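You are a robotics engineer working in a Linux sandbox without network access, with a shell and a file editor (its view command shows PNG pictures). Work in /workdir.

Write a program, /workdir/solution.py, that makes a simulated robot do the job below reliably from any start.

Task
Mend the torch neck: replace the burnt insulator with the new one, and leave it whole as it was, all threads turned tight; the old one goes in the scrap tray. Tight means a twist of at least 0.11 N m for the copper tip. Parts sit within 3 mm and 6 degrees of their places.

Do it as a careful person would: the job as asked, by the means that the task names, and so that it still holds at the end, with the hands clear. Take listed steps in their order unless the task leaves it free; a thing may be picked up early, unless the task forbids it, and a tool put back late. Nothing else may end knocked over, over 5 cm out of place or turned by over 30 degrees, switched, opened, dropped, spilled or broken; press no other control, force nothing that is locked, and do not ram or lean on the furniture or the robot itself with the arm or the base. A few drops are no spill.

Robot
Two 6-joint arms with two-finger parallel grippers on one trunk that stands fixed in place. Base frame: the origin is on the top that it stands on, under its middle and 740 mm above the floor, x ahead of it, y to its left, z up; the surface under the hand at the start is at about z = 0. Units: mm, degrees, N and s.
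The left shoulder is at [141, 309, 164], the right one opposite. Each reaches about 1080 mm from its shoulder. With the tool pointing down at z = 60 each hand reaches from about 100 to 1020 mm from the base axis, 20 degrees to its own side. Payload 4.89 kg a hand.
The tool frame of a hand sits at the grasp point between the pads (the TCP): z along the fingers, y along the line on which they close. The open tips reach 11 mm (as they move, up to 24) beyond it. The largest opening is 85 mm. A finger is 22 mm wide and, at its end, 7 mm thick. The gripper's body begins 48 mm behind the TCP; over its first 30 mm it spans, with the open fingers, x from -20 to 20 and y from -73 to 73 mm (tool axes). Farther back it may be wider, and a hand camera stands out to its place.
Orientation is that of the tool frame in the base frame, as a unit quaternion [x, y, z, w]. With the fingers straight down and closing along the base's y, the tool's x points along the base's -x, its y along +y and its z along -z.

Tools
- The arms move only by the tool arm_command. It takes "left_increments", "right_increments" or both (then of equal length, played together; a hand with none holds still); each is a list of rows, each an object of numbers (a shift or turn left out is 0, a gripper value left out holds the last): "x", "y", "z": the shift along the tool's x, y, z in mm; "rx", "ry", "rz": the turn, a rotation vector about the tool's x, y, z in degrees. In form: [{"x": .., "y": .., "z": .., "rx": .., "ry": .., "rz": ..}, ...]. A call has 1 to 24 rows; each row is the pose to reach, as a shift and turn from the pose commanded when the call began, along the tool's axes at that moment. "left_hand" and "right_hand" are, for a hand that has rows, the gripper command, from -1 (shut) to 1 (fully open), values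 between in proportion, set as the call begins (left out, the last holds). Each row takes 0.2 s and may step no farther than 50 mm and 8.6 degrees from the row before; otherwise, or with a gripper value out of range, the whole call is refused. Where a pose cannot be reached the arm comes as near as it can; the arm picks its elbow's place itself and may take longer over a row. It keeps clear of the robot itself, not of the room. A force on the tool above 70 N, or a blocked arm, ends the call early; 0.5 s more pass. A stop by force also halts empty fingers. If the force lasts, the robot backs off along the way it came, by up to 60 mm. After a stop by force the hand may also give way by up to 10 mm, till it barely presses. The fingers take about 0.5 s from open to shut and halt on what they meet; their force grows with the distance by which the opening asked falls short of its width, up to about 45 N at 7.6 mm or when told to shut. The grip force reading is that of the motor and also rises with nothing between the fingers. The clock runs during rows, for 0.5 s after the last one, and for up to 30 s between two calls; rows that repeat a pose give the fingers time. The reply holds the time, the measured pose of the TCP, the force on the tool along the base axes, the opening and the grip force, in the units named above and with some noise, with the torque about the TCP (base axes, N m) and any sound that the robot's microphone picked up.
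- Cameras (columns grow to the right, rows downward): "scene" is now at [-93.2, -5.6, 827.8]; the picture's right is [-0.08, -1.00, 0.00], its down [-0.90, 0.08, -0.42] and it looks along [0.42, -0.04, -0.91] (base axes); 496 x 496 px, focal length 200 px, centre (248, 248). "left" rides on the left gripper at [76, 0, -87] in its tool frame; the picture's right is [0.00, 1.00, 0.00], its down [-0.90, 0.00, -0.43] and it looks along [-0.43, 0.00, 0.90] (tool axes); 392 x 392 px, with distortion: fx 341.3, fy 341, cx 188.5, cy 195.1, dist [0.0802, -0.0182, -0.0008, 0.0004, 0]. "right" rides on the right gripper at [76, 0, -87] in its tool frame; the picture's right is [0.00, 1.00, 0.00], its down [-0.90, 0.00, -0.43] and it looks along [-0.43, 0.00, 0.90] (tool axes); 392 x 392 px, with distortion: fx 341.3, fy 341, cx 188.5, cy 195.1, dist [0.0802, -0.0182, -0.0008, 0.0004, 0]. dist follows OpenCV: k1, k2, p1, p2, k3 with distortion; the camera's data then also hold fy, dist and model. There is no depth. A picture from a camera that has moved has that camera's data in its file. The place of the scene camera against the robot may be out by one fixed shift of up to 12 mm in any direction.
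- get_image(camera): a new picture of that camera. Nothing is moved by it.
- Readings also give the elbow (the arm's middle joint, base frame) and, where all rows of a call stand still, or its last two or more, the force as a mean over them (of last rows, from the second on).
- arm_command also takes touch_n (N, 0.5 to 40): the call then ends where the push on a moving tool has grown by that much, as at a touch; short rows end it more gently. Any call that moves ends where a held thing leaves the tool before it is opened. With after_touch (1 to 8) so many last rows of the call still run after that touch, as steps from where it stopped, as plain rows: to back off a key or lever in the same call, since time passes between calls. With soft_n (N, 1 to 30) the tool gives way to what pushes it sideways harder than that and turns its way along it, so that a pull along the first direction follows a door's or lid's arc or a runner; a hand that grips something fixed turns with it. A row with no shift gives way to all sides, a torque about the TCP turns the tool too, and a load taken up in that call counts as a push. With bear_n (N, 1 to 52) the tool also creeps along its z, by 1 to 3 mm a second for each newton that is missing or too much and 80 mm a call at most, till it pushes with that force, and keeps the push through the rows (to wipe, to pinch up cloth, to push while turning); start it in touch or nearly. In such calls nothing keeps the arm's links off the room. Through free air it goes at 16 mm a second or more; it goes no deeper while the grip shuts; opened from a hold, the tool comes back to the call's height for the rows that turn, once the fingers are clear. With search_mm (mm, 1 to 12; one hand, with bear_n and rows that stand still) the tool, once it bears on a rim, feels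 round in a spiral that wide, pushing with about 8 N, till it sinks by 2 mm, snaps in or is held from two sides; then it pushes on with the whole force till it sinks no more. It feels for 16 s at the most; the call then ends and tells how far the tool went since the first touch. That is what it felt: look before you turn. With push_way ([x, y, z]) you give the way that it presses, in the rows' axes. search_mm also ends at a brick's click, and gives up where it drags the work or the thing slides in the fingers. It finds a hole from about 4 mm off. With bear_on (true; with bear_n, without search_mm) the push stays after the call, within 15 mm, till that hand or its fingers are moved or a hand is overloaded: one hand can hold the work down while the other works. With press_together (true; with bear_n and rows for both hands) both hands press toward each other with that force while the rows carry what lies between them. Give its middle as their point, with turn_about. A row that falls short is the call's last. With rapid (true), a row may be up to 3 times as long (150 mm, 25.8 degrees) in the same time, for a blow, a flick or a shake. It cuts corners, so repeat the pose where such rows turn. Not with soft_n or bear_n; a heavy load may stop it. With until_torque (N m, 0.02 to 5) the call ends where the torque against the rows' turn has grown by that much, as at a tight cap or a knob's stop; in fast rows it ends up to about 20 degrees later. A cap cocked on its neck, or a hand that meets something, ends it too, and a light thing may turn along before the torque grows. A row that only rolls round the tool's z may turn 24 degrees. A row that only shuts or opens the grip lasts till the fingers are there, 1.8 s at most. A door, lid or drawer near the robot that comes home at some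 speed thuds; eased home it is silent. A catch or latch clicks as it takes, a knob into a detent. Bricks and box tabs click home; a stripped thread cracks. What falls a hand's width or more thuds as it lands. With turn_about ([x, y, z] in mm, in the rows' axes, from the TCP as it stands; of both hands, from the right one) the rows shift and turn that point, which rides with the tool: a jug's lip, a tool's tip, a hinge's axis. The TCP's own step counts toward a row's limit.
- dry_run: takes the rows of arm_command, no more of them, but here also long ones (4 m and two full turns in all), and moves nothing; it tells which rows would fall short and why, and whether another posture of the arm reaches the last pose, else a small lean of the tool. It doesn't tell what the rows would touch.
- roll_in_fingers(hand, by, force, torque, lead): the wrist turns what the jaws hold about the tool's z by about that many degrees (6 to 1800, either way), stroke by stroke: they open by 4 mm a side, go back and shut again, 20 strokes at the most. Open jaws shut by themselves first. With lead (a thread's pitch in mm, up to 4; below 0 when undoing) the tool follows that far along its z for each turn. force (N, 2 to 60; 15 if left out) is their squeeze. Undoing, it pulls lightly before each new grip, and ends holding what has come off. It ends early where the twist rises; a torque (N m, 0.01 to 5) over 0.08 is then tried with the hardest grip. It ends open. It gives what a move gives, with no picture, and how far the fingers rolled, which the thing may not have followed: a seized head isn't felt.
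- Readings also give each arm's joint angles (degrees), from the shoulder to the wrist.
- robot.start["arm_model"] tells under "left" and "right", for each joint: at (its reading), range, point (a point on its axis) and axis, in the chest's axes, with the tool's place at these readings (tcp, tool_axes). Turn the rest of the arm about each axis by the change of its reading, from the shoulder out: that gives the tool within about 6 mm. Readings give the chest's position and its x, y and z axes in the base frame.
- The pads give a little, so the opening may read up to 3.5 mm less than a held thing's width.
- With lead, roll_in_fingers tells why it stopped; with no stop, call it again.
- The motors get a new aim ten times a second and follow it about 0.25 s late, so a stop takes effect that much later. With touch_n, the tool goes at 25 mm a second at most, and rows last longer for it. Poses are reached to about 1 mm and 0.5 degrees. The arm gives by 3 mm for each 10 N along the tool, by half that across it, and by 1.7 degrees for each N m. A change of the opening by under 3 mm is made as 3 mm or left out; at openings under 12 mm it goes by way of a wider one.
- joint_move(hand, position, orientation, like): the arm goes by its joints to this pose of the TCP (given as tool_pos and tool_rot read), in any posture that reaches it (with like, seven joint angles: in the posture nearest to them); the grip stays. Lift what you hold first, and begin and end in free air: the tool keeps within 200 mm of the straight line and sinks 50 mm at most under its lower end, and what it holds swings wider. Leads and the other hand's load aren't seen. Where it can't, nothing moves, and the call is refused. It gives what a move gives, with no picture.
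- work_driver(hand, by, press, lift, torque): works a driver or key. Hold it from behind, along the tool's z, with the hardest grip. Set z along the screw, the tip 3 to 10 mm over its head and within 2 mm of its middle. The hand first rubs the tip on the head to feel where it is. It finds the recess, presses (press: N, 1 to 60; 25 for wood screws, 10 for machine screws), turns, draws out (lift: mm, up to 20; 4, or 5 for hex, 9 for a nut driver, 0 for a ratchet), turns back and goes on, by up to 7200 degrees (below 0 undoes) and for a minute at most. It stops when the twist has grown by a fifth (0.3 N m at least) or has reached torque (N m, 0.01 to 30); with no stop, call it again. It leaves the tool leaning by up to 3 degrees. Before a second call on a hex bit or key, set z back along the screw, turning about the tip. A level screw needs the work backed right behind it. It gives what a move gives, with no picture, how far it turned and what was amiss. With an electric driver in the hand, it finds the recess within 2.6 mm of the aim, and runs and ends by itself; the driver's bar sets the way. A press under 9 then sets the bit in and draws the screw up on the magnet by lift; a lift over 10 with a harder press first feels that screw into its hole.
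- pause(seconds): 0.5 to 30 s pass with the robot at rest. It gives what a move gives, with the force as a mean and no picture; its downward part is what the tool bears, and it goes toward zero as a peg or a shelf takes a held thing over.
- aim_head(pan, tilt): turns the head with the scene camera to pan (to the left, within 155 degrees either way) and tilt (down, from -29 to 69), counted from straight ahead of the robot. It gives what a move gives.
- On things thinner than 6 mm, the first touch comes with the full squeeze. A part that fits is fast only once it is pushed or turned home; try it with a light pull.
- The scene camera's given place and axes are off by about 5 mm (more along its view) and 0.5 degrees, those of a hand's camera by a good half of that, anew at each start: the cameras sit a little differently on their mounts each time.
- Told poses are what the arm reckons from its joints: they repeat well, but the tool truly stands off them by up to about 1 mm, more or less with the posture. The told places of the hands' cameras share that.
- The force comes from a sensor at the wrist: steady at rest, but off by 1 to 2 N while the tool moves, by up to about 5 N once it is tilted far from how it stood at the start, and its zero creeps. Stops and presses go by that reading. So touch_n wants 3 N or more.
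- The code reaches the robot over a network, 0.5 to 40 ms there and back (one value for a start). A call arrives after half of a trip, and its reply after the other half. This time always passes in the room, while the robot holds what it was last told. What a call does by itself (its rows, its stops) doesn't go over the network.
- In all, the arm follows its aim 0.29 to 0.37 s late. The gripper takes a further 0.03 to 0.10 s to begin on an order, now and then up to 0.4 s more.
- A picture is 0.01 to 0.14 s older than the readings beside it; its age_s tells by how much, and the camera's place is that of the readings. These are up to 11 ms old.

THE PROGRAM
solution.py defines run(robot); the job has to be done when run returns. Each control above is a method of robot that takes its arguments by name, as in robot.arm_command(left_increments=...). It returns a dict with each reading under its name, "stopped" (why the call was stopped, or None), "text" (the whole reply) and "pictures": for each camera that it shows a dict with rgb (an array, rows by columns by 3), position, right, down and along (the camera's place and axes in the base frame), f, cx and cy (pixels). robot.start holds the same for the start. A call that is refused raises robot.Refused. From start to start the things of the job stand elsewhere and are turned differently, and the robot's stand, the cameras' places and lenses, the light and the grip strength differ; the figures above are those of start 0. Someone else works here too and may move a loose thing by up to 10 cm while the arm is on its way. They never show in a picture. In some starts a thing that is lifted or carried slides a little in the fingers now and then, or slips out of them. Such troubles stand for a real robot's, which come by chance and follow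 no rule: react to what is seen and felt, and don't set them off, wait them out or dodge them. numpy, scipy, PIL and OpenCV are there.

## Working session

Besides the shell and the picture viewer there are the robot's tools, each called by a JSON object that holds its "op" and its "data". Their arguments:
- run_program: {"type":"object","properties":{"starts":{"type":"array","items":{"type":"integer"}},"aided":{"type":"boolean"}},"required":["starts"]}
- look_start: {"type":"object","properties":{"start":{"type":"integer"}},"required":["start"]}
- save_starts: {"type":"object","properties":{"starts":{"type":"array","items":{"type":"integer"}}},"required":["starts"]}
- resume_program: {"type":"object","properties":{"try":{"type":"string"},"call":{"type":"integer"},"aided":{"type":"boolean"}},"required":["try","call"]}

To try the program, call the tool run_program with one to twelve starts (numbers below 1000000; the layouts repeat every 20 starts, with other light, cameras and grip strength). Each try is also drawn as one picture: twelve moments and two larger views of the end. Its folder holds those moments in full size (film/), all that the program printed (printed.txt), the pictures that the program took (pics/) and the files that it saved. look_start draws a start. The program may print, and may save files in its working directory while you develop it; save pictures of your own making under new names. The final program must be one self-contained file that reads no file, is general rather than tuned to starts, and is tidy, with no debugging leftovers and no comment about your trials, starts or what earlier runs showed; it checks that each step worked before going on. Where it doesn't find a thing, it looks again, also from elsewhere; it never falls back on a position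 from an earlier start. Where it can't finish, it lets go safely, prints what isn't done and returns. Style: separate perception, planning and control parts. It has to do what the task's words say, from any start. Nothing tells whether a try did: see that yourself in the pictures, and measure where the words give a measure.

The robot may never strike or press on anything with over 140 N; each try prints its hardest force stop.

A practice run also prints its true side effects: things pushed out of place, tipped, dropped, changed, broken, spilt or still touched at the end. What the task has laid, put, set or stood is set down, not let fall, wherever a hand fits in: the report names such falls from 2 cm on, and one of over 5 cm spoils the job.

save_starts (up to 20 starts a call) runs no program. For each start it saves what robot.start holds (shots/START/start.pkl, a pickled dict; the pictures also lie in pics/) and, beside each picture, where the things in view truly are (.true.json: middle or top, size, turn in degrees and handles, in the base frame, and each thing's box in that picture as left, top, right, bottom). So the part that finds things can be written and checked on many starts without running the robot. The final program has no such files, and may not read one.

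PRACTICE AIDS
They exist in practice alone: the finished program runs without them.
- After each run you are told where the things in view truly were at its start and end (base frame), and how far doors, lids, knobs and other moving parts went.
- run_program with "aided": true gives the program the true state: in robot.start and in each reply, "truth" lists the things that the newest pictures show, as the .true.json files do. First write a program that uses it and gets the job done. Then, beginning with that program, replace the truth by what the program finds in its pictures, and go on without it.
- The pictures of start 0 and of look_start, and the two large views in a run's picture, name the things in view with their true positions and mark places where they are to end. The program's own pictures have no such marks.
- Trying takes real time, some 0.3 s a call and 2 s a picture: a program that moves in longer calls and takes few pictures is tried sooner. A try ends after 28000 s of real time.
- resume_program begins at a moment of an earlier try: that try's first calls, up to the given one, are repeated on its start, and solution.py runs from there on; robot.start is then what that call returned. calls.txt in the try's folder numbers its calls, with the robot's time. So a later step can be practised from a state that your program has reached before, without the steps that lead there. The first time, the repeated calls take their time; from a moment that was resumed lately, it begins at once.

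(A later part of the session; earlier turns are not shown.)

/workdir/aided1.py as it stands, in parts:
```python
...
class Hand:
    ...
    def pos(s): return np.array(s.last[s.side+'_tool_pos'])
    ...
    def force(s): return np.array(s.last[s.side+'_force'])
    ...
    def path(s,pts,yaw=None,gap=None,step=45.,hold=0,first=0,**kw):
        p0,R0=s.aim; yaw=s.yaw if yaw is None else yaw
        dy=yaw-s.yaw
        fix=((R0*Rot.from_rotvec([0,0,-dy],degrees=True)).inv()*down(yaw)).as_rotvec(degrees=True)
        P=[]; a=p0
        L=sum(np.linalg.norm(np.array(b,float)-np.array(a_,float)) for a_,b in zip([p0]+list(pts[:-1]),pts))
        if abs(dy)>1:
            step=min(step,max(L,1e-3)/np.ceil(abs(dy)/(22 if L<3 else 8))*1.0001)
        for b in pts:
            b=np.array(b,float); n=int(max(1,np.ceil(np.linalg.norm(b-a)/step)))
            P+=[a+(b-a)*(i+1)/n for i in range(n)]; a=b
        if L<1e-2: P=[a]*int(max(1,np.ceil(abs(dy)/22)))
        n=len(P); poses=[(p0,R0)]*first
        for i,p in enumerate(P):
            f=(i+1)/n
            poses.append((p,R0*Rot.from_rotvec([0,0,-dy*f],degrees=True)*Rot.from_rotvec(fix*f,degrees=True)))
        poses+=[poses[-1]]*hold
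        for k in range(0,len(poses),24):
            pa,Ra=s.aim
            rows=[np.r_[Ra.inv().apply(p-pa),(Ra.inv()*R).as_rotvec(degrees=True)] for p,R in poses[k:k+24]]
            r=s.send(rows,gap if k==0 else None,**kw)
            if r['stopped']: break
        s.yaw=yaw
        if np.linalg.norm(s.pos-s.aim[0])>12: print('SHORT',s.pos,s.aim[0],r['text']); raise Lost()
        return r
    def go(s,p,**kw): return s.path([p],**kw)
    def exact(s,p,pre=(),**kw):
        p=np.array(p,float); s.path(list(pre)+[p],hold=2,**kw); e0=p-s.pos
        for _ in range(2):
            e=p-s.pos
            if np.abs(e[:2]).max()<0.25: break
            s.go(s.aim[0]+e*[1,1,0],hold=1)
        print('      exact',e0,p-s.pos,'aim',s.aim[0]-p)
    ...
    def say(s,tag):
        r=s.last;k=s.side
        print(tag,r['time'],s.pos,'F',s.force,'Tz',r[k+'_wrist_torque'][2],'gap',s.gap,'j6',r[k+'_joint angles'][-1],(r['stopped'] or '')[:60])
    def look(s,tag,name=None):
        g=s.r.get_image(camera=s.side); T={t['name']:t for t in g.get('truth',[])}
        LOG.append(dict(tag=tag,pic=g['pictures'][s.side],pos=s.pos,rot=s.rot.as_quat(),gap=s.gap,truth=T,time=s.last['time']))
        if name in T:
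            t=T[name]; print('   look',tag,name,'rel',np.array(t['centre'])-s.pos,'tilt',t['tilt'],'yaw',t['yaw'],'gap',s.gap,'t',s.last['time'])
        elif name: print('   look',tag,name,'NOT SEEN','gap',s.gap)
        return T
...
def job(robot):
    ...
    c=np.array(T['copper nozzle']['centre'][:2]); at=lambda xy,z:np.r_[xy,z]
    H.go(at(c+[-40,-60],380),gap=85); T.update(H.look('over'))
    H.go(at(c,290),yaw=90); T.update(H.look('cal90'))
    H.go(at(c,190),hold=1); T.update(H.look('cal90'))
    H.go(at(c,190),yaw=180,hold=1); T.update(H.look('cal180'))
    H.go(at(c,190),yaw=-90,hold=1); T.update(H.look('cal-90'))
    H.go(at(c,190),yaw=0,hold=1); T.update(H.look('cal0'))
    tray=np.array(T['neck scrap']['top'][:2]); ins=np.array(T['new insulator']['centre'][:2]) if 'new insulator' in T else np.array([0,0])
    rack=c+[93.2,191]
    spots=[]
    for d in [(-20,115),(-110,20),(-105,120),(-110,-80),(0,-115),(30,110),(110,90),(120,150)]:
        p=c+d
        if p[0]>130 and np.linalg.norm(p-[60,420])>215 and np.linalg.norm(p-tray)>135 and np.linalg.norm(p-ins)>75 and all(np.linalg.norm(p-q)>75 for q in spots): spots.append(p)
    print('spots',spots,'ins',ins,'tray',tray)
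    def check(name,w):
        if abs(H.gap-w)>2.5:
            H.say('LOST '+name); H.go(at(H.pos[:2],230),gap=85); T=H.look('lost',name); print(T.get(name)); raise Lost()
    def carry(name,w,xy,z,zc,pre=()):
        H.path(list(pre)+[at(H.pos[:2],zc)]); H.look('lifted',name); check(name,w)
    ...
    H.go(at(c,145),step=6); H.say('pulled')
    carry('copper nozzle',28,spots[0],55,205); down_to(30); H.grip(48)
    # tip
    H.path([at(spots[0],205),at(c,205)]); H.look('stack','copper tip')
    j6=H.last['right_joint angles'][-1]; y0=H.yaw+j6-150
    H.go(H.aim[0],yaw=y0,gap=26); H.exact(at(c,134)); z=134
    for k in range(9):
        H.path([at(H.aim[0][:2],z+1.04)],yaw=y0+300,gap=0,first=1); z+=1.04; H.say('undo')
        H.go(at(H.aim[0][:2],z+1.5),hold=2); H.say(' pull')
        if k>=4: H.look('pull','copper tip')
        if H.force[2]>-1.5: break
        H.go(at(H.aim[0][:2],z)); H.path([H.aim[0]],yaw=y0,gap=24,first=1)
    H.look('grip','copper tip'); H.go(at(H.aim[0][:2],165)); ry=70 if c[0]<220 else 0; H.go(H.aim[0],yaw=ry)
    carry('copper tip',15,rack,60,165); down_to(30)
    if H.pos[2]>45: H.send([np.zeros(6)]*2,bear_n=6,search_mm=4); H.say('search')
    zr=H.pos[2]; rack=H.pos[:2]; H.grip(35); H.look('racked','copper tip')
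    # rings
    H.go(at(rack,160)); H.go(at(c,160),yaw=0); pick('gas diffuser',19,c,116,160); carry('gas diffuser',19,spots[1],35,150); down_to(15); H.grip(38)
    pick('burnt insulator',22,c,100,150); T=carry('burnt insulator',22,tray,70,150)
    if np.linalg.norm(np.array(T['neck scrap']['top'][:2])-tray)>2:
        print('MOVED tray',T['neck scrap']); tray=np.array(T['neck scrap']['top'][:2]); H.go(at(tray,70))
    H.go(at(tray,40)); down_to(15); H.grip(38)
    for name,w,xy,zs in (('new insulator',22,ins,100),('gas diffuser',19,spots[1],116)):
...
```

```bash
cd /workdir; cat runs/014_start6/printed.txt | cut -c1-150
```

```text
[-117.0, -0.2, 0.0, 60.7, 60.5, 90.0, -56.9] [-20.2 872.2 540.3] [67.2, 421.9, 589.0]
spots [array([285., 210.]), array([195., 115.]), array([200., 215.]), array([415., 185.])] ins [207. -16.] tray [381. -56.]
      exact [ 0.   0.5 -0.2] [ 0.1 -0.4 -0.2] aim [0.2 0.1 0. ]
grip 23.7 [304.8  95.  118.5] F [-0.7 -2.3  1.1] Tz -0.02 gap 28.1 j6 50.9 
   look grip copper nozzle rel [ 0.2  0.  -9.5] tilt 0 yaw -90.0 gap 28.1 t 23.7
      !! 25.3 ['heard: pop']
pulled 25.3 [304.7  94.9 144.6] F [-0.5  0.2 -1.5] Tz 0.0 gap 28.1 j6 50.9 
   look lifted copper nozzle rel [ 0.2  0.1 -8.7] tilt 0 yaw -90.0 gap 28.1 t 26.4
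      exact [0.2 0.1 0. ] [0.2 0.1 0. ] aim [0. 0. 0.]
   look hover copper nozzle rel [ 0.2  0.1 -9. ] tilt 0 yaw -90.0 gap 28.1 t 28.8
touch 30.3 [284.8 210.   43.9] F [0.2 0.3 1.4] Tz 0.01 gap 28.1 j6 58.7 stopped in row 5 (right hand): the force on the tool changed
   look stack copper tip rel [  0.7   0.8 -83.7] tilt 0 yaw -90.0 gap 47.9 t 33.4
      exact [ 0.3  0.5 -0.2] [ 0.4  0.5 -0.2] aim [0.6 0.1 0. ]
undo 42.4 [304.9  94.8 135.4] F [ 0.8 -1.   0.6] Tz -0.02 gap 14.9 j6 -149.7 
 pull 43.6 [304.9  94.8 135.4] F [ 0.6 -0.6 -2.9] Tz 0.01 gap 14.9 j6 -149.7 
undo 52.1 [305.1  94.8 135.7] F [-0.2 -0.5  0.5] Tz -0.02 gap 14.9 j6 -149.9 
 pull 53.4 [305.1  94.8 135.7] F [ 0.   0.  -5.4] Tz 0.01 gap 14.9 j6 -149.8 
undo 61.9 [305.5  95.  136.9] F [0.1 0.2 0.4] Tz -0.01 gap 14.9 j6 -149.8 
 pull 63.1 [305.5  95.  136.9] F [ 0.7  0.8 -5.6] Tz 0.02 gap 14.9 j6 -149.7 
undo 71.7 [305.5  95.  138. ] F [3.4 1.3 0.3] Tz -0.01 gap 14.9 j6 -149.8 
 pull 72.9 [305.5  95.  138. ] F [ 0.6  0.8 -2.7] Tz 0.02 gap 14.9 j6 -149.6 
undo 81.4 [305.5  94.9 139.3] F [-0.3  0.2 -0.1] Tz -0.03 gap 14.9 j6 -149.9 
 pull 82.7 [305.5  94.9 139.3] F [ 0.1  0.2 -3.4] Tz 0.02 gap 14.9 j6 -149.9 
   look pull copper tip rel [ -0.5   0.1 -13.3] tilt 0 yaw -31.0 gap 14.9 t 82.7
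undo 91.2 [305.5  95.1 140.1] F [0.  0.4 0.1] Tz -0.01 gap 14.9 j6 -149.7 
 pull 92.5 [305.5  95.1 140.1] F [ 0.3  0.3 -3.3] Tz 0.03 gap 14.9 j6 -149.7 
   look pull copper tip rel [ -0.5  -0.1 -13.1] tilt 0 yaw -91.0 gap 14.9 t 92.5
undo 101.0 [305.2  95.  140.7] F [-0.2  0.2  0.2] Tz 0.01 gap 14.9 j6 -149.7 
 pull 102.2 [305.1  94.9 142.4] F [ 0.   0.2 -0.7] Tz 0.0 gap 14.9 j6 -149.6 
   look pull copper tip rel [ -0.1   0.1 -13.4] tilt 0 yaw -151.0 gap 14.9 t 102.2
   look grip copper tip rel [ -0.1   0.1 -13.4] tilt 0 yaw -151.0 gap 14.9 t 102.2
   look lifted copper tip rel [  0.1   0.4 -12.5] tilt 0 yaw 9.0 gap 14.9 t 106.8
      exact [0.2 0.5 0.4] [ 0.3 -0.6  0.5] aim [0.3 1.  0. ]
   look hover copper tip rel [  0.1   0.4 -12.5] tilt 0 yaw 9.0 gap 14.9 t 111.5
touch 113.1 [398.3 287.   44.5] F [-0.6  0.1  1.2] Tz 0.01 gap 14.9 j6 54.9 stopped in row 6 (right hand): the force on the tool changed
   look racked copper tip rel [ 28.7  -6.  -36.4] tilt 90 yaw -178.0 gap 35.3 t 114.2
   look approach gas diffuser rel [ -1.1   1.5 -76.7] tilt 0 yaw -90.0 gap 39.3 t 119.1
      exact [-1.4  1.3  0.1] [-0.3  0.3  0. ] aim [-0.8  0.9  0. ]
   look pregrip gas diffuser rel [ -0.3   0.3 -17. ] tilt 0 yaw -90.0 gap 39.3 t 122.7
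grip 123.7 [305.3  94.7 115.9] F [ 0.2 -0.2  0. ] Tz 0.0 gap 18.8 j6 50.6 
   look grip gas diffuser rel [ -0.3   0.3 -16.9] tilt 0 yaw -90.0 gap 18.8 t 123.7
   look lifted gas diffuser rel [ -0.4   0.5 -17.1] tilt 0 yaw -90.0 gap 18.8 t 124.6
      !! 126.0 ['heard: thud', 'stopped in row 5 (right hand): the held thing left the tool; the commanded pose is now the measured one']
      exact [ -1.1   0.9 -60.5] [ -0.3  -0.2 -60. ] aim [-0.3 -0.2 60.5]
   look hover gas diffuser rel [  5.7 -16.2 -85. ] tilt 90 yaw -61.0 gap 0.0 t 128.1
LOST gas diffuser 128.1 [195.3 115.2  95. ] F [-0.4  0.   0.7] Tz 0.02 gap 0.0 j6 61.4 
   look lost gas diffuser rel [   5.8  -15.8 -219.6] tilt 90 yaw -61.0 gap 85.1 t 129.5
{'name': 'gas diffuser', 'centre': [201.0, 99.0, 10.0], 'size': [19.0, 19.0, 18.0], 'yaw': -61.0, 'tilt': 90, 'foot_top_z': [-2.0, 21.0]}
real 112.98314094543457
```

```bash
cd /workdir; python3 - <<'EOF'
s=open('aided1.py').read()
s=s.replace("rack=c+[93.2,191]","rack=c+[95,190]")
s=s.replace("if H.pos[2]>45:","if H.pos[2]>41:")
s=s.replace("(110,90),(120,150)]","(110,90),(120,150),(40,110),(170,60),(-20,-110),(130,-130),(190,-120)]")
s=s.replace("H.go(at(H.aim[0][:2],z+1.5),hold=2); H.say(' pull')\n        if k>=4: H.look('pull','copper tip')\n        if H.force[2]>-1.5: break\n        H.go(at(H.aim[0][:2],z)); H.path([H.aim[0]]","H.go(at(H.aim[0][:2],z+1.5),hold=2) if k>=4 else 0\n        if k>=4 and H.force[2]>-1.5: break\n        H.path([at(H.aim[0][:2],z)]")
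s=s.replace("H.say('LOST '+name); H.go","H.say('LOST '+name); H.last=robot.pause(seconds=2); H.aim=(H.pos,H.rot); H.go")
s=s.replace("        if np.linalg.norm(s.pos-s.aim[0])>12","        if r['stopped'] and 'left the tool' in r['stopped']: print('   left at',s.pos,'target',pts[-1],'from',p0)\n        if np.linalg.norm(s.pos-s.aim[0])>12")
s=s.replace("p=np.array(p,float); s.path(list(pre)+[p],hold=2,**kw); e0=p-s.pos","p=np.array(p,float)\n        if s.path(list(pre)+[p],hold=2,**kw)['stopped']: return\n        e0=p-s.pos")
open('aided1.py','w').write(s)
EOF
cp aided1.py solution.py
```

```text
(no output)
```

{"op": "run_program", "data": {"starts": [0,1,2,3,4,5,7,8,9,10,11,12], "aided": true}}

```text
start 0: the program ran to its end; ended at 267 s after 191 calls; force stops 0; side effects: none; picture: runs/015_start0/film.png
truly, at the start (base frame, mm): copper nozzle middle [155.0, 145.0, 109.0], turned -90.0 degrees; neck scrap top [172.0, -90.0, 4.0], turned 168.0 degrees; leaflet middle [507.0, 315.0, 133.0], turned -92.0 degrees
truly, at the end (base frame, mm): copper tip middle [155.0, 145.0, 121.0], turned 0.0 degrees; copper nozzle middle [155.0, 145.0, 109.0], turned -90.0 degrees; neck scrap top [172.0, -90.0, 4.0], turned 168.0 degrees; scrap tray middle [172.0, -90.0, 14.0], turned 168.0 degrees; leaflet middle [507.0, 315.0, 133.0], turned -92.0 degrees
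truly, parts that move: ball valve lever turns from 90 (shut) to 0 (open) degrees: 0 at the start, 0 to 0 on the way, 0 at the end
j6 -3.1 stopped in row 4 (right hand): the force on the tool changed
   look in copper tip rel [ -0.1  -0.1 -11.9] tilt 0 yaw 63.0 gap 14.8 t 183.5
back 185.6 [155.2 145.2 138.6] F [-0.1 -1.5  0.3] Tz -0.23 gap 14.8 j6 -150.0 
screw 189.3 [154.7 145.6 137.7] F [0.1 0.  0.2] Tz 0.01 gap 14.8 j6 149.7 
 pull 190.5 [154.7 145.6 137.7] F [ 0.8  0.3 -5.4] Tz 0.0 gap 14.8 j6 150.2 
   look screw copper tip rel [  0.3  -0.6 -11.7] tilt 0 yaw 125.0 gap 14.8 t 190.5
screw 198.8 [155.  145.5 137.2] F [ 0.2 -0.7 -0.3] Tz 0.02 gap 14.8 j6 149.9 
   look screw copper tip rel [  0.   -0.5 -12.2] tilt 0 yaw -175.0 gap 14.8 t 198.8
screw 206.5 [155.  145.1 135.7] F [ 1.1 -0.8  1.1] Tz 0.03 gap 14.8 j6 150.1 
   look screw copper tip rel [  0.   -0.1 -11.7] tilt 0 yaw -115.0 gap 14.8 t 206.5
screw 214.1 [154.9 145.8 135.1] F [ 0.1 -0.7  0.1] Tz 0.0 gap 14.8 j6 150.0 
   look screw copper tip rel [  0.1  -0.8 -12.1] tilt 0 yaw -54.0 gap 14.8 t 214.1
screw 221.9 [155.2 145.8 134.2] F [ 0.2 -0.7 -0.7] Tz 0.0 gap 14.8 j6 149.9 
   look screw copper tip rel [ -0.2  -0.8 -12.2] tilt 0 yaw 7.0 gap 14.8 t 221.9
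screw 229.6 [155.  145.1 133.6] F [ 0.6 -1.5 -0.5] Tz 0.03 gap 14.8 j6 149.7 
   look screw copper tip rel [  0.   -0.1 -12.6] tilt 0 yaw 67.0 gap 14.8 t 229.6
screw 237.3 [155.  145.7 133.8] F [ 0.9  0.3 -0.2] Tz 0.2 gap 14.8 j6 149.7 
   look screw copper tip rel [  0.   -0.7 -12.8] tilt 0 yaw 2.0 gap 14.8 t 237.3
screw 244.9 [155.1 145.5 133.7] F [-2.6 -1.   0.2] Tz 0.23 gap 14.8 j6 149.8 
   look screw copper tip rel [ -0.1  -0.5 -12.7] tilt 0 yaw 0.0 gap 14.8 t 244.9
   look approach copper nozzle rel [ -1.2  -1.1 -70.1] tilt 0 yaw -90.0 gap 48.4 t 250.0
      exact [-0.1 -1.  -1.1] [-0.4  0.4 -1.2] aim [-0.5 -0.6  0. ]
   look pregrip copper nozzle rel [ -1.4   0.4 -10.2] tilt 0 yaw -90.0 gap 48.4 t 253.6
grip 255.2 [264.5 235.4  45.2] F [ 0.5 -0.3  0.3] Tz 0.01 gap 28.1 j6 61.2 
   look grip copper nozzle rel [ -0.5  -0.4 -10.2] tilt 0 yaw -90.0 gap 28.1 t 255.2
   look lifted copper nozzle rel [-0.2 -0.1 -9.8] tilt 0 yaw -90.0 gap 28.1 t 256.7
      exact [ 0.3 -0.6 -0.2] [-0.4  0.3 -0.3] aim [-0.2 -0.2  0. ]
   look hover copper nozzle rel [ -0.4   0.3 -10.3] tilt 0 yaw -90.0 gap 28.1 t 260.8
      !! 265.2 ['heard: snap']
pushed 265.2 [155.3 145.3 119. ] F [ 0.7 -0.3  0.7] Tz 0.03 gap 28.1 j6 66.7 stopped in row 18 (right hand): the force on the tool change
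   look end copper nozzle rel [  0.8   0.1 -91.3] tilt 0 yaw -90.0 gap 49.9 t 267.2
real 268.83870673179626

start 1: the program ran to its end; ended at 280 s after 194 calls; force stops 0; side effects: none; picture: runs/015_start1/film.png
truly, at the start (base frame, mm): copper nozzle middle [205.0, 45.0, 109.0], turned -90.0 degrees; neck scrap top [237.0, -216.0, 4.0], turned 91.0 degrees; leaflet middle [510.0, 147.0, 133.0], turned -99.0 degrees; ball valve lever middle [426.0, -399.0, 48.0], turned to 0.0 degrees (shut 90.0, open 0.0); ball valve middle [420.0, -385.0, 22.0], turned -65.0 degrees
truly, at the end (base frame, mm): copper tip middle [205.0, 45.0, 121.0], turned 15.0 degrees; copper nozzle middle [205.0, 45.0, 109.0], turned -90.0 degrees; neck scrap top [237.0, -216.0, 4.0], turned 91.0 degrees; scrap tray middle [237.0, -216.0, 14.0], turned 91.0 degrees; leaflet middle [510.0, 147.0, 133.0], turned -99.0 degrees
truly, parts that move: ball valve lever turns from 90 (shut) to 0 (open) degrees: 0 at the start, 0 to 0 on the way, 0 at the end
-13.6 stopped in row 4 (right hand): the force on the tool changed
   look in copper tip rel [  0.5   1.2 -12.9] tilt 0 yaw 78.0 gap 14.7 t 197.0
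back 199.0 [205.   45.2 139.8] F [-1.4  0.1 -0.2] Tz -0.23 gap 14.7 j6 -149.4 
screw 202.7 [204.8  45.1 138.9] F [-3.7  1.1 -0.1] Tz 0.01 gap 14.7 j6 150.4 
 pull 203.9 [204.8  45.1 138.9] F [-1.   0.4 -6.2] Tz -0.02 gap 14.7 j6 150.2 
   look screw copper tip rel [  0.2  -0.1 -12.9] tilt 0 yaw 140.0 gap 14.7 t 203.9
screw 212.1 [204.9  45.6 138.5] F [-3.2  1.3  0.3] Tz 0.0 gap 14.7 j6 150.5 
   look screw copper tip rel [  0.1  -0.6 -13.5] tilt 0 yaw -159.0 gap 14.7 t 212.1
screw 220.0 [204.8  45.8 137.5] F [-3.6  0.3  0.3] Tz -0.01 gap 14.7 j6 150.7 
   look screw copper tip rel [  0.2  -0.8 -13.5] tilt 0 yaw -99.0 gap 14.7 t 220.0
screw 227.7 [204.8  45.3 136.3] F [-3.3  1.   0.5] Tz -0.01 gap 14.7 j6 150.5 
   look screw copper tip rel [  0.2  -0.3 -13.3] tilt 0 yaw -40.0 gap 14.7 t 227.7
screw 235.4 [204.7  45.6 134.9] F [-3.2  0.7  0.2] Tz 0.01 gap 14.7 j6 150.4 
   look screw copper tip rel [  0.3  -0.6 -12.9] tilt 0 yaw 21.0 gap 14.7 t 235.4
screw 243.1 [204.7  45.6 134.1] F [-3.5  0.7 -0.3] Tz 0.01 gap 14.7 j6 150.6 
   look screw copper tip rel [  0.3  -0.6 -13.1] tilt 0 yaw 80.0 gap 14.7 t 243.1
screw 250.8 [204.6  44.9 133.8] F [-0.4  0.   0.7] Tz 0.22 gap 14.7 j6 150.1 
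   look screw copper tip rel [  0.4   0.1 -12.8] tilt 0 yaw 17.0 gap 14.7 t 250.8
screw 258.5 [204.7  45.2 133.7] F [-0.2  1.3 -0.5] Tz 0.22 gap 14.7 j6 150.2 
   look screw copper tip rel [  0.3  -0.2 -12.7] tilt 0 yaw 15.0 gap 14.7 t 258.5
   look approach copper nozzle rel [ -0.6  -1.6 -70. ] tilt 0 yaw -90.0 gap 48.3 t 263.7
      exact [-1.5 -1.1 -0.5] [ 0.4  0.3 -0.7] aim [-1.5 -1.8  0. ]
   look pregrip copper nozzle rel [ 0.4  0.3 -9.7] tilt 0 yaw -90.0 gap 48.3 t 267.2
grip 268.5 [184.5 159.6  44.8] F [-0.8 -0.6  0.1] Tz -0.03 gap 28.0 j6 65.1 
   look grip copper nozzle rel [ 0.5  0.4 -9.8] tilt 0 yaw -90.0 gap 28.0 t 268.5
   look lifted copper nozzle rel [-0.1  0.3 -9.6] tilt 0 yaw -90.0 gap 28.0 t 269.9
      exact [-0.7 -1.  -1. ] [-0.4  0.  -0.6] aim [-0.1 -1.4  0. ]
   look hover copper nozzle rel [-0.4  0.  -9.6] tilt 0 yaw -90.0 gap 28.0 t 273.9
      !! 278.2 ['heard: snap']
pushed 278.2 [205.1  45.1 118.6] F [-0.8 -0.5  1.8] Tz 0.04 gap 28.0 j6 57.0 stopped in row 18 (right hand): the force on the tool change
   look end copper nozzle rel [ -0.6   0.3 -91.1] tilt 0 yaw -90.0 gap 49.9 t 280.3
real 274.8015065193176

start 2: the program ran to its end; ended at 278 s after 198 calls; force stops 0; side effects: none; picture: runs/015_start2/film.png
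truly, at the start (base frame, mm): copper nozzle middle [255.0, 95.0, 109.0], turned -90.0 degrees; neck scrap top [190.0, -78.0, 4.0], turned 9.0 degrees; leaflet middle [509.0, 390.0, 133.0], turned -99.0 degrees; ball valve lever middle [476.0, -348.0, 48.0], turned to 0.0 degrees (shut 90.0, open 0.0)
truly, at the end (base frame, mm): copper tip middle [255.0, 95.0, 121.0], turned -54.0 degrees; copper nozzle middle [255.0, 95.0, 109.0], turned -90.0 degrees; neck scrap top [190.0, -78.0, 4.0], turned 9.0 degrees; scrap tray middle [190.0, -78.0, 14.0], turned 9.0 degrees; leaflet middle [509.0, 390.0, 133.0], turned -99.0 degrees
truly, parts that move: ball valve lever turns from 90 (shut) to 0 (open) degrees: 0 at the start, 0 to 0 on the way, 0 at the end
 -0.2  0.6] Tz 0.02 gap 14.7 j6 55.1 stopped in row 4 (right hand): the force on the tool changed
   look in copper tip rel [  0.3  -0.4 -13.8] tilt 0 yaw 10.0 gap 14.7 t 193.1
back 195.8 [254.6  95.2 140.6] F [ 0.3 -0.4  0.3] Tz -0.24 gap 14.7 j6 -149.4 
screw 199.4 [255.2  94.7 139.6] F [ 2.8  1.3 -0.2] Tz 0.02 gap 14.7 j6 150.3 
 pull 200.7 [255.2  94.7 139.6] F [ 0.8  0.7 -6.1] Tz 0.0 gap 14.7 j6 150.0 
   look screw copper tip rel [ -0.2   0.3 -13.6] tilt 0 yaw 72.0 gap 14.7 t 200.7
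screw 208.9 [255.1  94.4 138.9] F [3.2 1.2 0.4] Tz 0.01 gap 14.7 j6 150.5 
   look screw copper tip rel [ -0.1   0.6 -13.9] tilt 0 yaw 132.0 gap 14.7 t 208.9
screw 216.6 [255.3  94.9 137.7] F [2.9 1.  0.1] Tz 0.02 gap 14.7 j6 150.6 
   look screw copper tip rel [ -0.3   0.1 -13.7] tilt 0 yaw -169.0 gap 14.7 t 216.6
screw 224.3 [255.1  94.5 136.6] F [3.4 0.6 0.2] Tz 0.0 gap 14.7 j6 150.3 
   look screw copper tip rel [ -0.1   0.5 -13.6] tilt 0 yaw -109.0 gap 14.7 t 224.3
screw 232.0 [255.1  94.6 136. ] F [3.2 0.7 0.1] Tz 0.01 gap 14.7 j6 150.6 
   look screw copper tip rel [ -0.1   0.4 -14. ] tilt 0 yaw -50.0 gap 14.7 t 232.0
screw 239.7 [255.1  94.6 134.6] F [2.6 0.5 0.1] Tz 0.03 gap 14.7 j6 150.3 
   look screw copper tip rel [ -0.1   0.4 -13.6] tilt 0 yaw 10.0 gap 14.7 t 239.7
screw 247.4 [255.1  94.6 134.3] F [2.4 0.6 0.3] Tz 0.25 gap 14.7 j6 150.0 
   look screw copper tip rel [ -0.1   0.4 -13.3] tilt 0 yaw -53.0 gap 14.7 t 247.4
screw 255.1 [255.3  94.7 133.9] F [2.5 0.7 0.5] Tz 0.25 gap 14.7 j6 149.8 
   look screw copper tip rel [ -0.3   0.3 -12.9] tilt 0 yaw -54.0 gap 14.7 t 255.1
   look approach copper nozzle rel [ -0.3   0.3 -69.8] tilt 0 yaw -90.0 gap 47.9 t 260.3
      exact [ 0.3  0.9 -0.4] [-0.9 -0.4 -0.3] aim [0.7 0.5 0. ]
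   look pregrip copper nozzle rel [-0.9 -0.4 -9.3] tilt 0 yaw -90.0 gap 47.9 t 263.8
grip 265.5 [235.8 209.8  44.2] F [-0.3 -0.1  0.8] Tz 0.0 gap 28.0 j6 62.7 
   look grip copper nozzle rel [-0.8 -0.8 -9.2] tilt 0 yaw -90.0 gap 28.0 t 265.5
   look lifted copper nozzle rel [-1.2  0.2 -9.5] tilt 0 yaw -90.0 gap 28.0 t 267.0
      exact [-0.4  0.7 -0.3] [ 0.6 -0.1 -0.3] aim [-0.7  0.4  0. ]
   look hover copper nozzle rel [-1.4 -0.1 -9.3] tilt 0 yaw -90.0 gap 28.0 t 270.9
      !! 275.4 ['heard: snap']
pushed 275.4 [255.8  95.2 117.7] F [2.7 0.  1. ] Tz 0.0 gap 28.0 j6 55.4 stopped in row 18 (right hand): the force on the tool change
   look end copper nozzle rel [  1.8   0.2 -91.2] tilt 0 yaw -90.0 gap 50.0 t 277.5
real 278.6383271217346

start 3: the program ran to its end; ended at 286 s after 197 calls; force stops 0; side effects: none; picture: runs/015_start3/film.png
truly, at the start (base frame, mm): copper nozzle middle [305.0, 95.0, 109.0], turned -90.0 degrees; neck scrap top [343.0, -68.0, 4.0], turned -74.0 degrees; leaflet middle [526.0, 382.0, 133.0], turned -71.0 degrees; scrap tray middle [343.0, -68.0, 14.0], turned -74.0 degrees
truly, at the end (base frame, mm): copper tip middle [305.0, 95.0, 121.0], turned -55.0 degrees; copper nozzle middle [305.0, 95.0, 109.0], turned -90.0 degrees; burnt insulator middle [343.0, -68.0, 12.0], turned -91.0 degrees; neck scrap top [343.0, -68.0, 4.0], turned -74.0 degrees; scrap tray middle [343.0, -68.0, 14.0], turned -74.0 degrees; leaflet middle [526.0, 382.0, 133.0], turned -71.0 degrees
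truly, parts that move: ball valve lever turns from 90 (shut) to 0 (open) degrees: 0 at the start, 0 to 0 on the way, 0 at the end
: the force on the tool changed
   look in copper tip rel [ -0.5   0.1 -13.4] tilt 0 yaw 8.0 gap 14.8 t 200.3
back 203.1 [305.2  94.9 140.1] F [-0.9 -0.1  0. ] Tz -0.21 gap 14.8 j6 -149.5 
screw 206.8 [305.   95.  139.2] F [-0.6 -0.3  0. ] Tz 0.01 gap 14.8 j6 150.2 
 pull 208.0 [305.   95.  139.2] F [-0.2  0.  -5.5] Tz -0.03 gap 14.8 j6 150.1 
   look screw copper tip rel [  0.    0.  -13.2] tilt 0 yaw 70.0 gap 14.8 t 208.0
screw 216.3 [305.   94.7 138.7] F [-0.8 -0.3  0.4] Tz 0.01 gap 14.8 j6 150.5 
   look screw copper tip rel [  0.    0.3 -13.7] tilt 0 yaw 129.0 gap 14.8 t 216.3
screw 224.1 [305.1  94.5 137.4] F [-0.9 -0.1  0.7] Tz 0.01 gap 14.8 j6 150.3 
   look screw copper tip rel [ -0.1   0.5 -13.4] tilt 0 yaw -171.0 gap 14.8 t 224.1
screw 231.8 [305.2  94.9 136. ] F [-0.9  0.   0.6] Tz 0.01 gap 14.8 j6 150.2 
   look screw copper tip rel [ -0.2   0.1 -13. ] tilt 0 yaw -111.0 gap 14.8 t 231.8
screw 239.5 [305.2  95.  135.3] F [-0.7 -0.7  0.5] Tz 0.01 gap 14.8 j6 150.3 
   look screw copper tip rel [ -0.2   0.  -13.3] tilt 0 yaw -51.0 gap 14.8 t 239.5
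screw 247.3 [305.2  95.1 134. ] F [-0.7 -0.2  0.5] Tz 0.02 gap 14.8 j6 150.3 
   look screw copper tip rel [ -0.2  -0.1 -13. ] tilt 0 yaw 9.0 gap 14.8 t 247.3
screw 255.0 [305.3  95.3 133.6] F [-0.4 -0.1  0.3] Tz 0.2 gap 14.8 j6 150.0 
   look screw copper tip rel [ -0.3  -0.3 -12.6] tilt 0 yaw -54.0 gap 14.8 t 255.0
screw 262.8 [305.3  95.3 133.6] F [-0.3  0.   0.5] Tz 0.2 gap 14.8 j6 149.8 
   look screw copper tip rel [ -0.3  -0.3 -12.6] tilt 0 yaw -55.0 gap 14.8 t 262.8
   look approach copper nozzle rel [  1.7   0.7 -69.6] tilt 0 yaw -90.0 gap 48.4 t 268.0
MOVED copper nozzle [195. 115.] [196. 116.]
      exact [ 0.5  0.  -0.2] [-0.3 -0.6 -0.4] aim [1. 0. 0.]
   look pregrip copper nozzle rel [-0.3 -0.6 -9.4] tilt 0 yaw -90.0 gap 48.4 t 272.4
grip 273.5 [196.2 116.5  44.5] F [-1.4  0.   0.9] Tz 0.0 gap 28.1 j6 61.9 
   look grip copper nozzle rel [-0.2 -0.5 -9.5] tilt 0 yaw -90.0 gap 28.1 t 273.5
   look lifted copper nozzle rel [-1.1  0.5 -9.4] tilt 0 yaw -90.0 gap 28.1 t 275.0
      exact [ 0.5 -0.5 -0.5] [-0.8  0.3 -0.1] aim [ 0.9 -0.1  0. ]
   look hover copper nozzle rel [-0.8  0.3 -9.1] tilt 0 yaw -90.0 gap 28.1 t 279.0
      !! 283.5 ['heard: snap']
pushed 283.5 [305.9  95.2 118.4] F [-0.2 -0.1  2.4] Tz -0.02 gap 28.1 j6 51.1 stopped in row 18 (right hand): the force on the tool change
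   look end copper nozzle rel [  0.3   0.2 -90.7] tilt 0 yaw -90.0 gap 49.9 t 285.6
real 295.5594985485077

start 4: the program ran to its end; ended at 285 s after 198 calls; force stops 0; side effects: none; picture: runs/015_start4/film.png
truly, at the start (base frame, mm): copper nozzle middle [305.0, 45.0, 109.0], turned -90.0 degrees; neck scrap top [401.0, -109.0, 4.0], turned -100.0 degrees; leaflet middle [551.0, 282.0, 133.0], turned -72.0 degrees; ball valve lever middle [526.0, -399.0, 48.0], turned to 0.0 degrees (shut 90.0, open 0.0); ball valve middle [520.0, -385.0, 22.0], turned -65.0 degrees; scrap tray middle [401.0, -109.0, 14.0], turned -100.0 degrees
truly, at the end (base frame, mm): copper tip middle [305.0, 45.0, 121.0], turned -52.0 degrees; copper nozzle middle [305.0, 45.0, 109.0], turned -90.0 degrees; burnt insulator middle [402.0, -109.0, 12.0], turned -90.0 degrees; neck scrap top [401.0, -109.0, 4.0], turned -100.0 degrees; scrap tray middle [401.0, -109.0, 14.0], turned -100.0 degrees; leaflet middle [551.0, 282.0, 133.0], turned -72.0 degrees
truly, parts that move: ball valve lever turns from 90 (shut) to 0 (open) degrees: 0 at the start, 0 to 0 on the way, 0 at the end
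p 14.7 j6 47.5 stopped in row 4 (right hand): the force on the tool changed
   look in copper tip rel [  1.    0.2 -16.1] tilt 0 yaw 11.0 gap 14.7 t 201.9
back 204.5 [304.9  44.6 142.7] F [ 0.1 -0.7  0.3] Tz -0.14 gap 14.7 j6 -150.2 
screw 208.2 [305.3  44.5 141.8] F [ 2.8 -1.4 -0.5] Tz 0.0 gap 14.7 j6 149.8 
 pull 209.4 [305.3  44.5 141.8] F [ 0.7  0.8 -6.1] Tz -0.02 gap 14.7 j6 149.5 
   look screw copper tip rel [ -0.3   0.5 -15.8] tilt 0 yaw 73.0 gap 14.7 t 209.4
screw 217.5 [305.1  44.5 141.4] F [ 2.2 -1.5 -0.2] Tz 0.0 gap 14.7 j6 150.2 
   look screw copper tip rel [ -0.1   0.5 -16.4] tilt 0 yaw 132.0 gap 14.7 t 217.5
screw 225.2 [305.4  44.3 140.1] F [ 2.5 -1.3 -0.1] Tz 0.01 gap 14.7 j6 150.1 
   look screw copper tip rel [ -0.4   0.7 -16.1] tilt 0 yaw -168.0 gap 14.7 t 225.2
screw 233.0 [305.   44.4 139.2] F [ 2.2 -1.7  0.2] Tz 0.02 gap 14.7 j6 150.0 
   look screw copper tip rel [  0.    0.6 -16.2] tilt 0 yaw -108.0 gap 14.7 t 233.0
screw 240.9 [305.   44.5 137.9] F [ 2.3 -1.7  0.2] Tz 0.01 gap 14.7 j6 149.9 
   look screw copper tip rel [  0.    0.5 -15.9] tilt 0 yaw -49.0 gap 14.7 t 240.9
screw 248.6 [305.   44.6 137.4] F [-0.3 -0.2 -0.1] Tz 0.0 gap 14.7 j6 149.8 
   look screw copper tip rel [  0.    0.4 -16.4] tilt 0 yaw 11.0 gap 14.7 t 248.6
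screw 256.3 [305.1  45.1 136.4] F [0.6 0.  0. ] Tz 0.13 gap 14.7 j6 149.5 
   look screw copper tip rel [ -0.1  -0.1 -15.4] tilt 0 yaw -51.0 gap 14.7 t 256.3
screw 264.0 [305.2  45.2 135.7] F [0.4 0.2 0. ] Tz 0.14 gap 14.7 j6 149.5 
   look screw copper tip rel [ -0.2  -0.2 -14.7] tilt 0 yaw -52.0 gap 14.7 t 264.0
   look approach copper nozzle rel [ -0.6  -0.2 -69.6] tilt 0 yaw -90.0 gap 48.3 t 269.2
      exact [-0.7  0.1 -0.6] [ 0.2 -0.2 -0.5] aim [-0.4 -0.1  0. ]
   look pregrip copper nozzle rel [ 0.2 -0.2 -9.5] tilt 0 yaw -90.0 gap 48.3 t 272.8
grip 274.5 [284.8 160.2  44.6] F [-0.6  0.   0.5] Tz 0.0 gap 27.9 j6 56.5 
   look grip copper nozzle rel [ 0.2  0.8 -9.6] tilt 0 yaw -90.0 gap 27.9 t 274.5
   look lifted copper nozzle rel [ 0.4  0.1 -9.3] tilt 0 yaw -90.0 gap 27.9 t 275.9
      exact [-0.8  0.1 -0.3] [ 0.  -0.2 -0.4] aim [-0.8  0.1  0. ]
   look hover copper nozzle rel [ 1.  -0.2 -9.4] tilt 0 yaw -90.0 gap 27.9 t 278.9
      !! 283.2 ['heard: snap']
pushed 283.2 [304.5  44.7 118.4] F [-0.5  0.   0.7] Tz 0.02 gap 27.9 j6 47.6 stopped in row 18 (right hand): the force on the tool change
   look end copper nozzle rel [ -0.6  -0.3 -91.3] tilt 0 yaw -90.0 gap 50.1 t 285.4
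real 296.1507365703583

start 5: the program ran to its end; ended at 295 s after 204 calls; force stops 0; side effects: none; picture: runs/015_start5/film.png
truly, at the start (base frame, mm): new insulator middle [230.0, 75.0, 8.0], turned -44.0 degrees; copper nozzle middle [305.0, 145.0, 109.0], turned -90.0 degrees; neck scrap top [360.0, -103.0, 4.0], turned -103.0 degrees; leaflet middle [569.0, 406.0, 133.0], turned -106.0 degrees; scrap tray middle [360.0, -103.0, 14.0], turned -103.0 degrees; ball valve lever middle [526.0, -298.0, 48.0], turned to 0.0 degrees (shut 90.0, open 0.0); ball valve middle [520.0, -285.0, 22.0], turned -65.0 degrees
truly, at the end (base frame, mm): copper tip middle [305.0, 145.0, 121.0], turned -54.0 degrees; copper nozzle middle [305.0, 145.0, 109.0], turned -90.0 degrees; burnt insulator middle [360.0, -102.0, 12.0], turned -90.0 degrees; neck scrap top [360.0, -103.0, 4.0], turned -103.0 degrees; scrap tray middle [360.0, -103.0, 14.0], turned -103.0 degrees; leaflet middle [569.0, 406.0, 133.0], turned -106.0 degrees
truly, parts that move: ball valve lever turns from 90 (shut) to 0 (open) degrees: 0 at the start, 0 to 0 on the way, 0 at the end
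force on the tool changed
   look in copper tip rel [  0.6   0.6 -12.7] tilt 0 yaw 9.0 gap 14.8 t 209.1
back 211.9 [305.2 144.4 139.3] F [-0.2 -0.4 -0.1] Tz -0.23 gap 14.8 j6 -149.9 
screw 215.6 [305.  144.8 138.4] F [-0.4 -0.5  0.2] Tz 0.02 gap 14.8 j6 149.9 
 pull 216.9 [305.  144.8 138.4] F [-0.1  0.5 -5.6] Tz -0.01 gap 14.8 j6 149.9 
   look screw copper tip rel [  0.    0.2 -12.4] tilt 0 yaw 71.0 gap 14.8 t 216.9
screw 225.1 [304.6 144.7 137.9] F [-0.3 -0.3  0.2] Tz 0.02 gap 14.8 j6 150.0 
   look screw copper tip rel [  0.4   0.3 -12.9] tilt 0 yaw 132.0 gap 14.8 t 225.1
screw 232.9 [304.7 144.8 136.5] F [-0.2 -0.3  0.1] Tz 0.02 gap 14.8 j6 150.1 
   look screw copper tip rel [  0.3   0.2 -12.5] tilt 0 yaw -168.0 gap 14.8 t 232.9
screw 240.7 [304.9 144.8 135.8] F [-1.  -0.7  0.2] Tz 0.02 gap 14.8 j6 150.1 
   look screw copper tip rel [  0.1   0.2 -12.8] tilt 0 yaw -108.0 gap 14.8 t 240.7
screw 248.5 [304.8 144.5 134.7] F [-0.2 -0.3  0.3] Tz 0.02 gap 14.8 j6 150.1 
   look screw copper tip rel [  0.2   0.5 -12.7] tilt 0 yaw -47.0 gap 14.8 t 248.5
screw 256.3 [304.9 144.7 134.2] F [-0.6 -0.2  0.8] Tz 0.01 gap 14.8 j6 150.0 
   look screw copper tip rel [  0.1   0.3 -13.2] tilt 0 yaw 12.0 gap 14.8 t 256.3
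screw 264.2 [304.9 144.8 133.8] F [-0.1  0.4 -0.1] Tz 0.22 gap 14.8 j6 149.7 
   look screw copper tip rel [  0.1   0.2 -12.8] tilt 0 yaw -52.0 gap 14.8 t 264.2
screw 272.0 [305.  144.9 133.7] F [0.  0.1 0.8] Tz 0.25 gap 14.8 j6 149.7 
   look screw copper tip rel [  0.    0.1 -12.7] tilt 0 yaw -54.0 gap 14.8 t 272.0
   look approach copper nozzle rel [ -1.7   0.7 -69.4] tilt 0 yaw -90.0 gap 48.4 t 277.3
MOVED copper nozzle [285. 260.] [284. 261.]
      exact [-0.6 -0.6 -0.4] [ 0.2  0.1 -0.3] aim [-0.6 -0.6  0. ]
   look pregrip copper nozzle rel [ 0.2  0.1 -9.3] tilt 0 yaw -90.0 gap 48.4 t 280.7
grip 282.5 [283.8 260.8  44.2] F [-0.4 -0.8  0.6] Tz 0.0 gap 28.0 j6 61.1 
   look grip copper nozzle rel [ 0.2  1.2 -9.2] tilt 0 yaw -90.0 gap 28.0 t 282.5
   look lifted copper nozzle rel [ 0.5  0.5 -8.7] tilt 0 yaw -90.0 gap 28.0 t 284.0
      exact [-0.7 -0.1 -0.1] [-0.9  0.  -0.2] aim [-0.4 -0.3  0. ]
   look hover copper nozzle rel [ 0.1  1.  -9.2] tilt 0 yaw -90.0 gap 28.0 t 288.1
      !! 292.5 ['heard: snap']
pushed 292.5 [304.5 144.4 118.1] F [-0.3 -1.   1.1] Tz -0.02 gap 28.0 j6 54.0 stopped in row 18 (right hand): the force on the tool change
   look end copper nozzle rel [ -0.5  -0.1 -91. ] tilt 0 yaw -90.0 gap 50.1 t 294.6
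real 301.4153537750244

start 7: the program ran to its end; ended at 274 s after 198 calls; force stops 0; side effects: none; picture: runs/015_start7/film.png
truly, at the start (base frame, mm): new insulator middle [168.0, -80.0, 8.0], turned -65.0 degrees; copper nozzle middle [255.0, 95.0, 109.0], turned -90.0 degrees; neck scrap top [435.0, -106.0, 4.0], turned -60.0 degrees; leaflet middle [505.0, 338.0, 133.0], turned -71.0 degrees; scrap tray middle [435.0, -106.0, 14.0], turned -60.0 degrees; ball valve lever middle [476.0, -349.0, 48.0], turned to 0.0 degrees (shut 90.0, open 0.0); ball valve middle [470.0, -335.0, 22.0], turned -65.0 degrees
truly, at the end (base frame, mm): copper tip middle [255.0, 95.0, 121.0], turned -64.0 degrees; copper nozzle middle [255.0, 95.0, 109.0], turned -90.0 degrees; burnt insulator middle [435.0, -106.0, 12.0], turned -90.0 degrees; neck scrap top [435.0, -106.0, 4.0], turned -60.0 degrees; scrap tray middle [435.0, -106.0, 14.0], turned -60.0 degrees; leaflet middle [505.0, 338.0, 133.0], turned -71.0 degrees
truly, parts that move: ball valve lever turns from 90 (shut) to 0 (open) degrees: 0 at the start, 0 to 0 on the way, 0 at the end
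e force on the tool changed
   look in copper tip rel [ -0.5   0.3 -13.3] tilt 0 yaw 0.0 gap 14.8 t 189.2
back 192.0 [255.3  95.  139.7] F [0.2 1.1 0.4] Tz -0.2 gap 14.8 j6 -149.5 
screw 195.6 [255.   95.7 138.4] F [-1.7  1.4 -0.1] Tz 0.0 gap 14.8 j6 150.1 
 pull 196.8 [255.   95.7 138.4] F [-2.1  2.4 -4.6] Tz -0.01 gap 14.8 j6 150.1 
   look screw copper tip rel [  0.   -0.7 -12.4] tilt 0 yaw 62.0 gap 14.8 t 196.8
screw 204.8 [254.8  96.1 138.4] F [0.  5.1 0.5] Tz 0.01 gap 14.8 j6 150.4 
   look screw copper tip rel [  0.2  -1.1 -13.4] tilt 0 yaw 122.0 gap 14.8 t 204.8
screw 212.8 [254.7  95.6 136.9] F [-2.1  1.6 -0.1] Tz 0.01 gap 14.8 j6 150.3 
   look screw copper tip rel [  0.3  -0.6 -12.9] tilt 0 yaw -178.0 gap 14.8 t 212.8
screw 220.4 [254.7  95.8 136.5] F [-2.2  1.4 -0.2] Tz 0.01 gap 14.8 j6 150.2 
   look screw copper tip rel [  0.3  -0.8 -13.5] tilt 0 yaw -118.0 gap 14.8 t 220.4
screw 228.1 [254.7  95.9 135.1] F [-1.5  4.5 -0.3] Tz 0.02 gap 14.8 j6 150.1 
   look screw copper tip rel [  0.3  -0.9 -13.1] tilt 0 yaw -58.0 gap 14.8 t 228.1
screw 236.1 [254.6  95.3 133.8] F [-2.4  1.4 -0.7] Tz 0.0 gap 14.8 j6 150.6 
   look screw copper tip rel [  0.4  -0.3 -12.8] tilt 0 yaw 2.0 gap 14.8 t 236.1
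screw 243.7 [254.7  95.1 133.5] F [-2.6 -0.4  0.1] Tz 0.15 gap 14.8 j6 150.2 
   look screw copper tip rel [  0.3  -0.1 -12.5] tilt 0 yaw -62.0 gap 14.8 t 243.7
screw 251.4 [254.8  95.2 133.3] F [-2.8  0.3  0.2] Tz 0.15 gap 14.8 j6 150.0 
   look screw copper tip rel [  0.2  -0.2 -12.3] tilt 0 yaw -64.0 gap 14.8 t 251.4
   look approach copper nozzle rel [ -1.    0.  -69.7] tilt 0 yaw -90.0 gap 48.5 t 256.4
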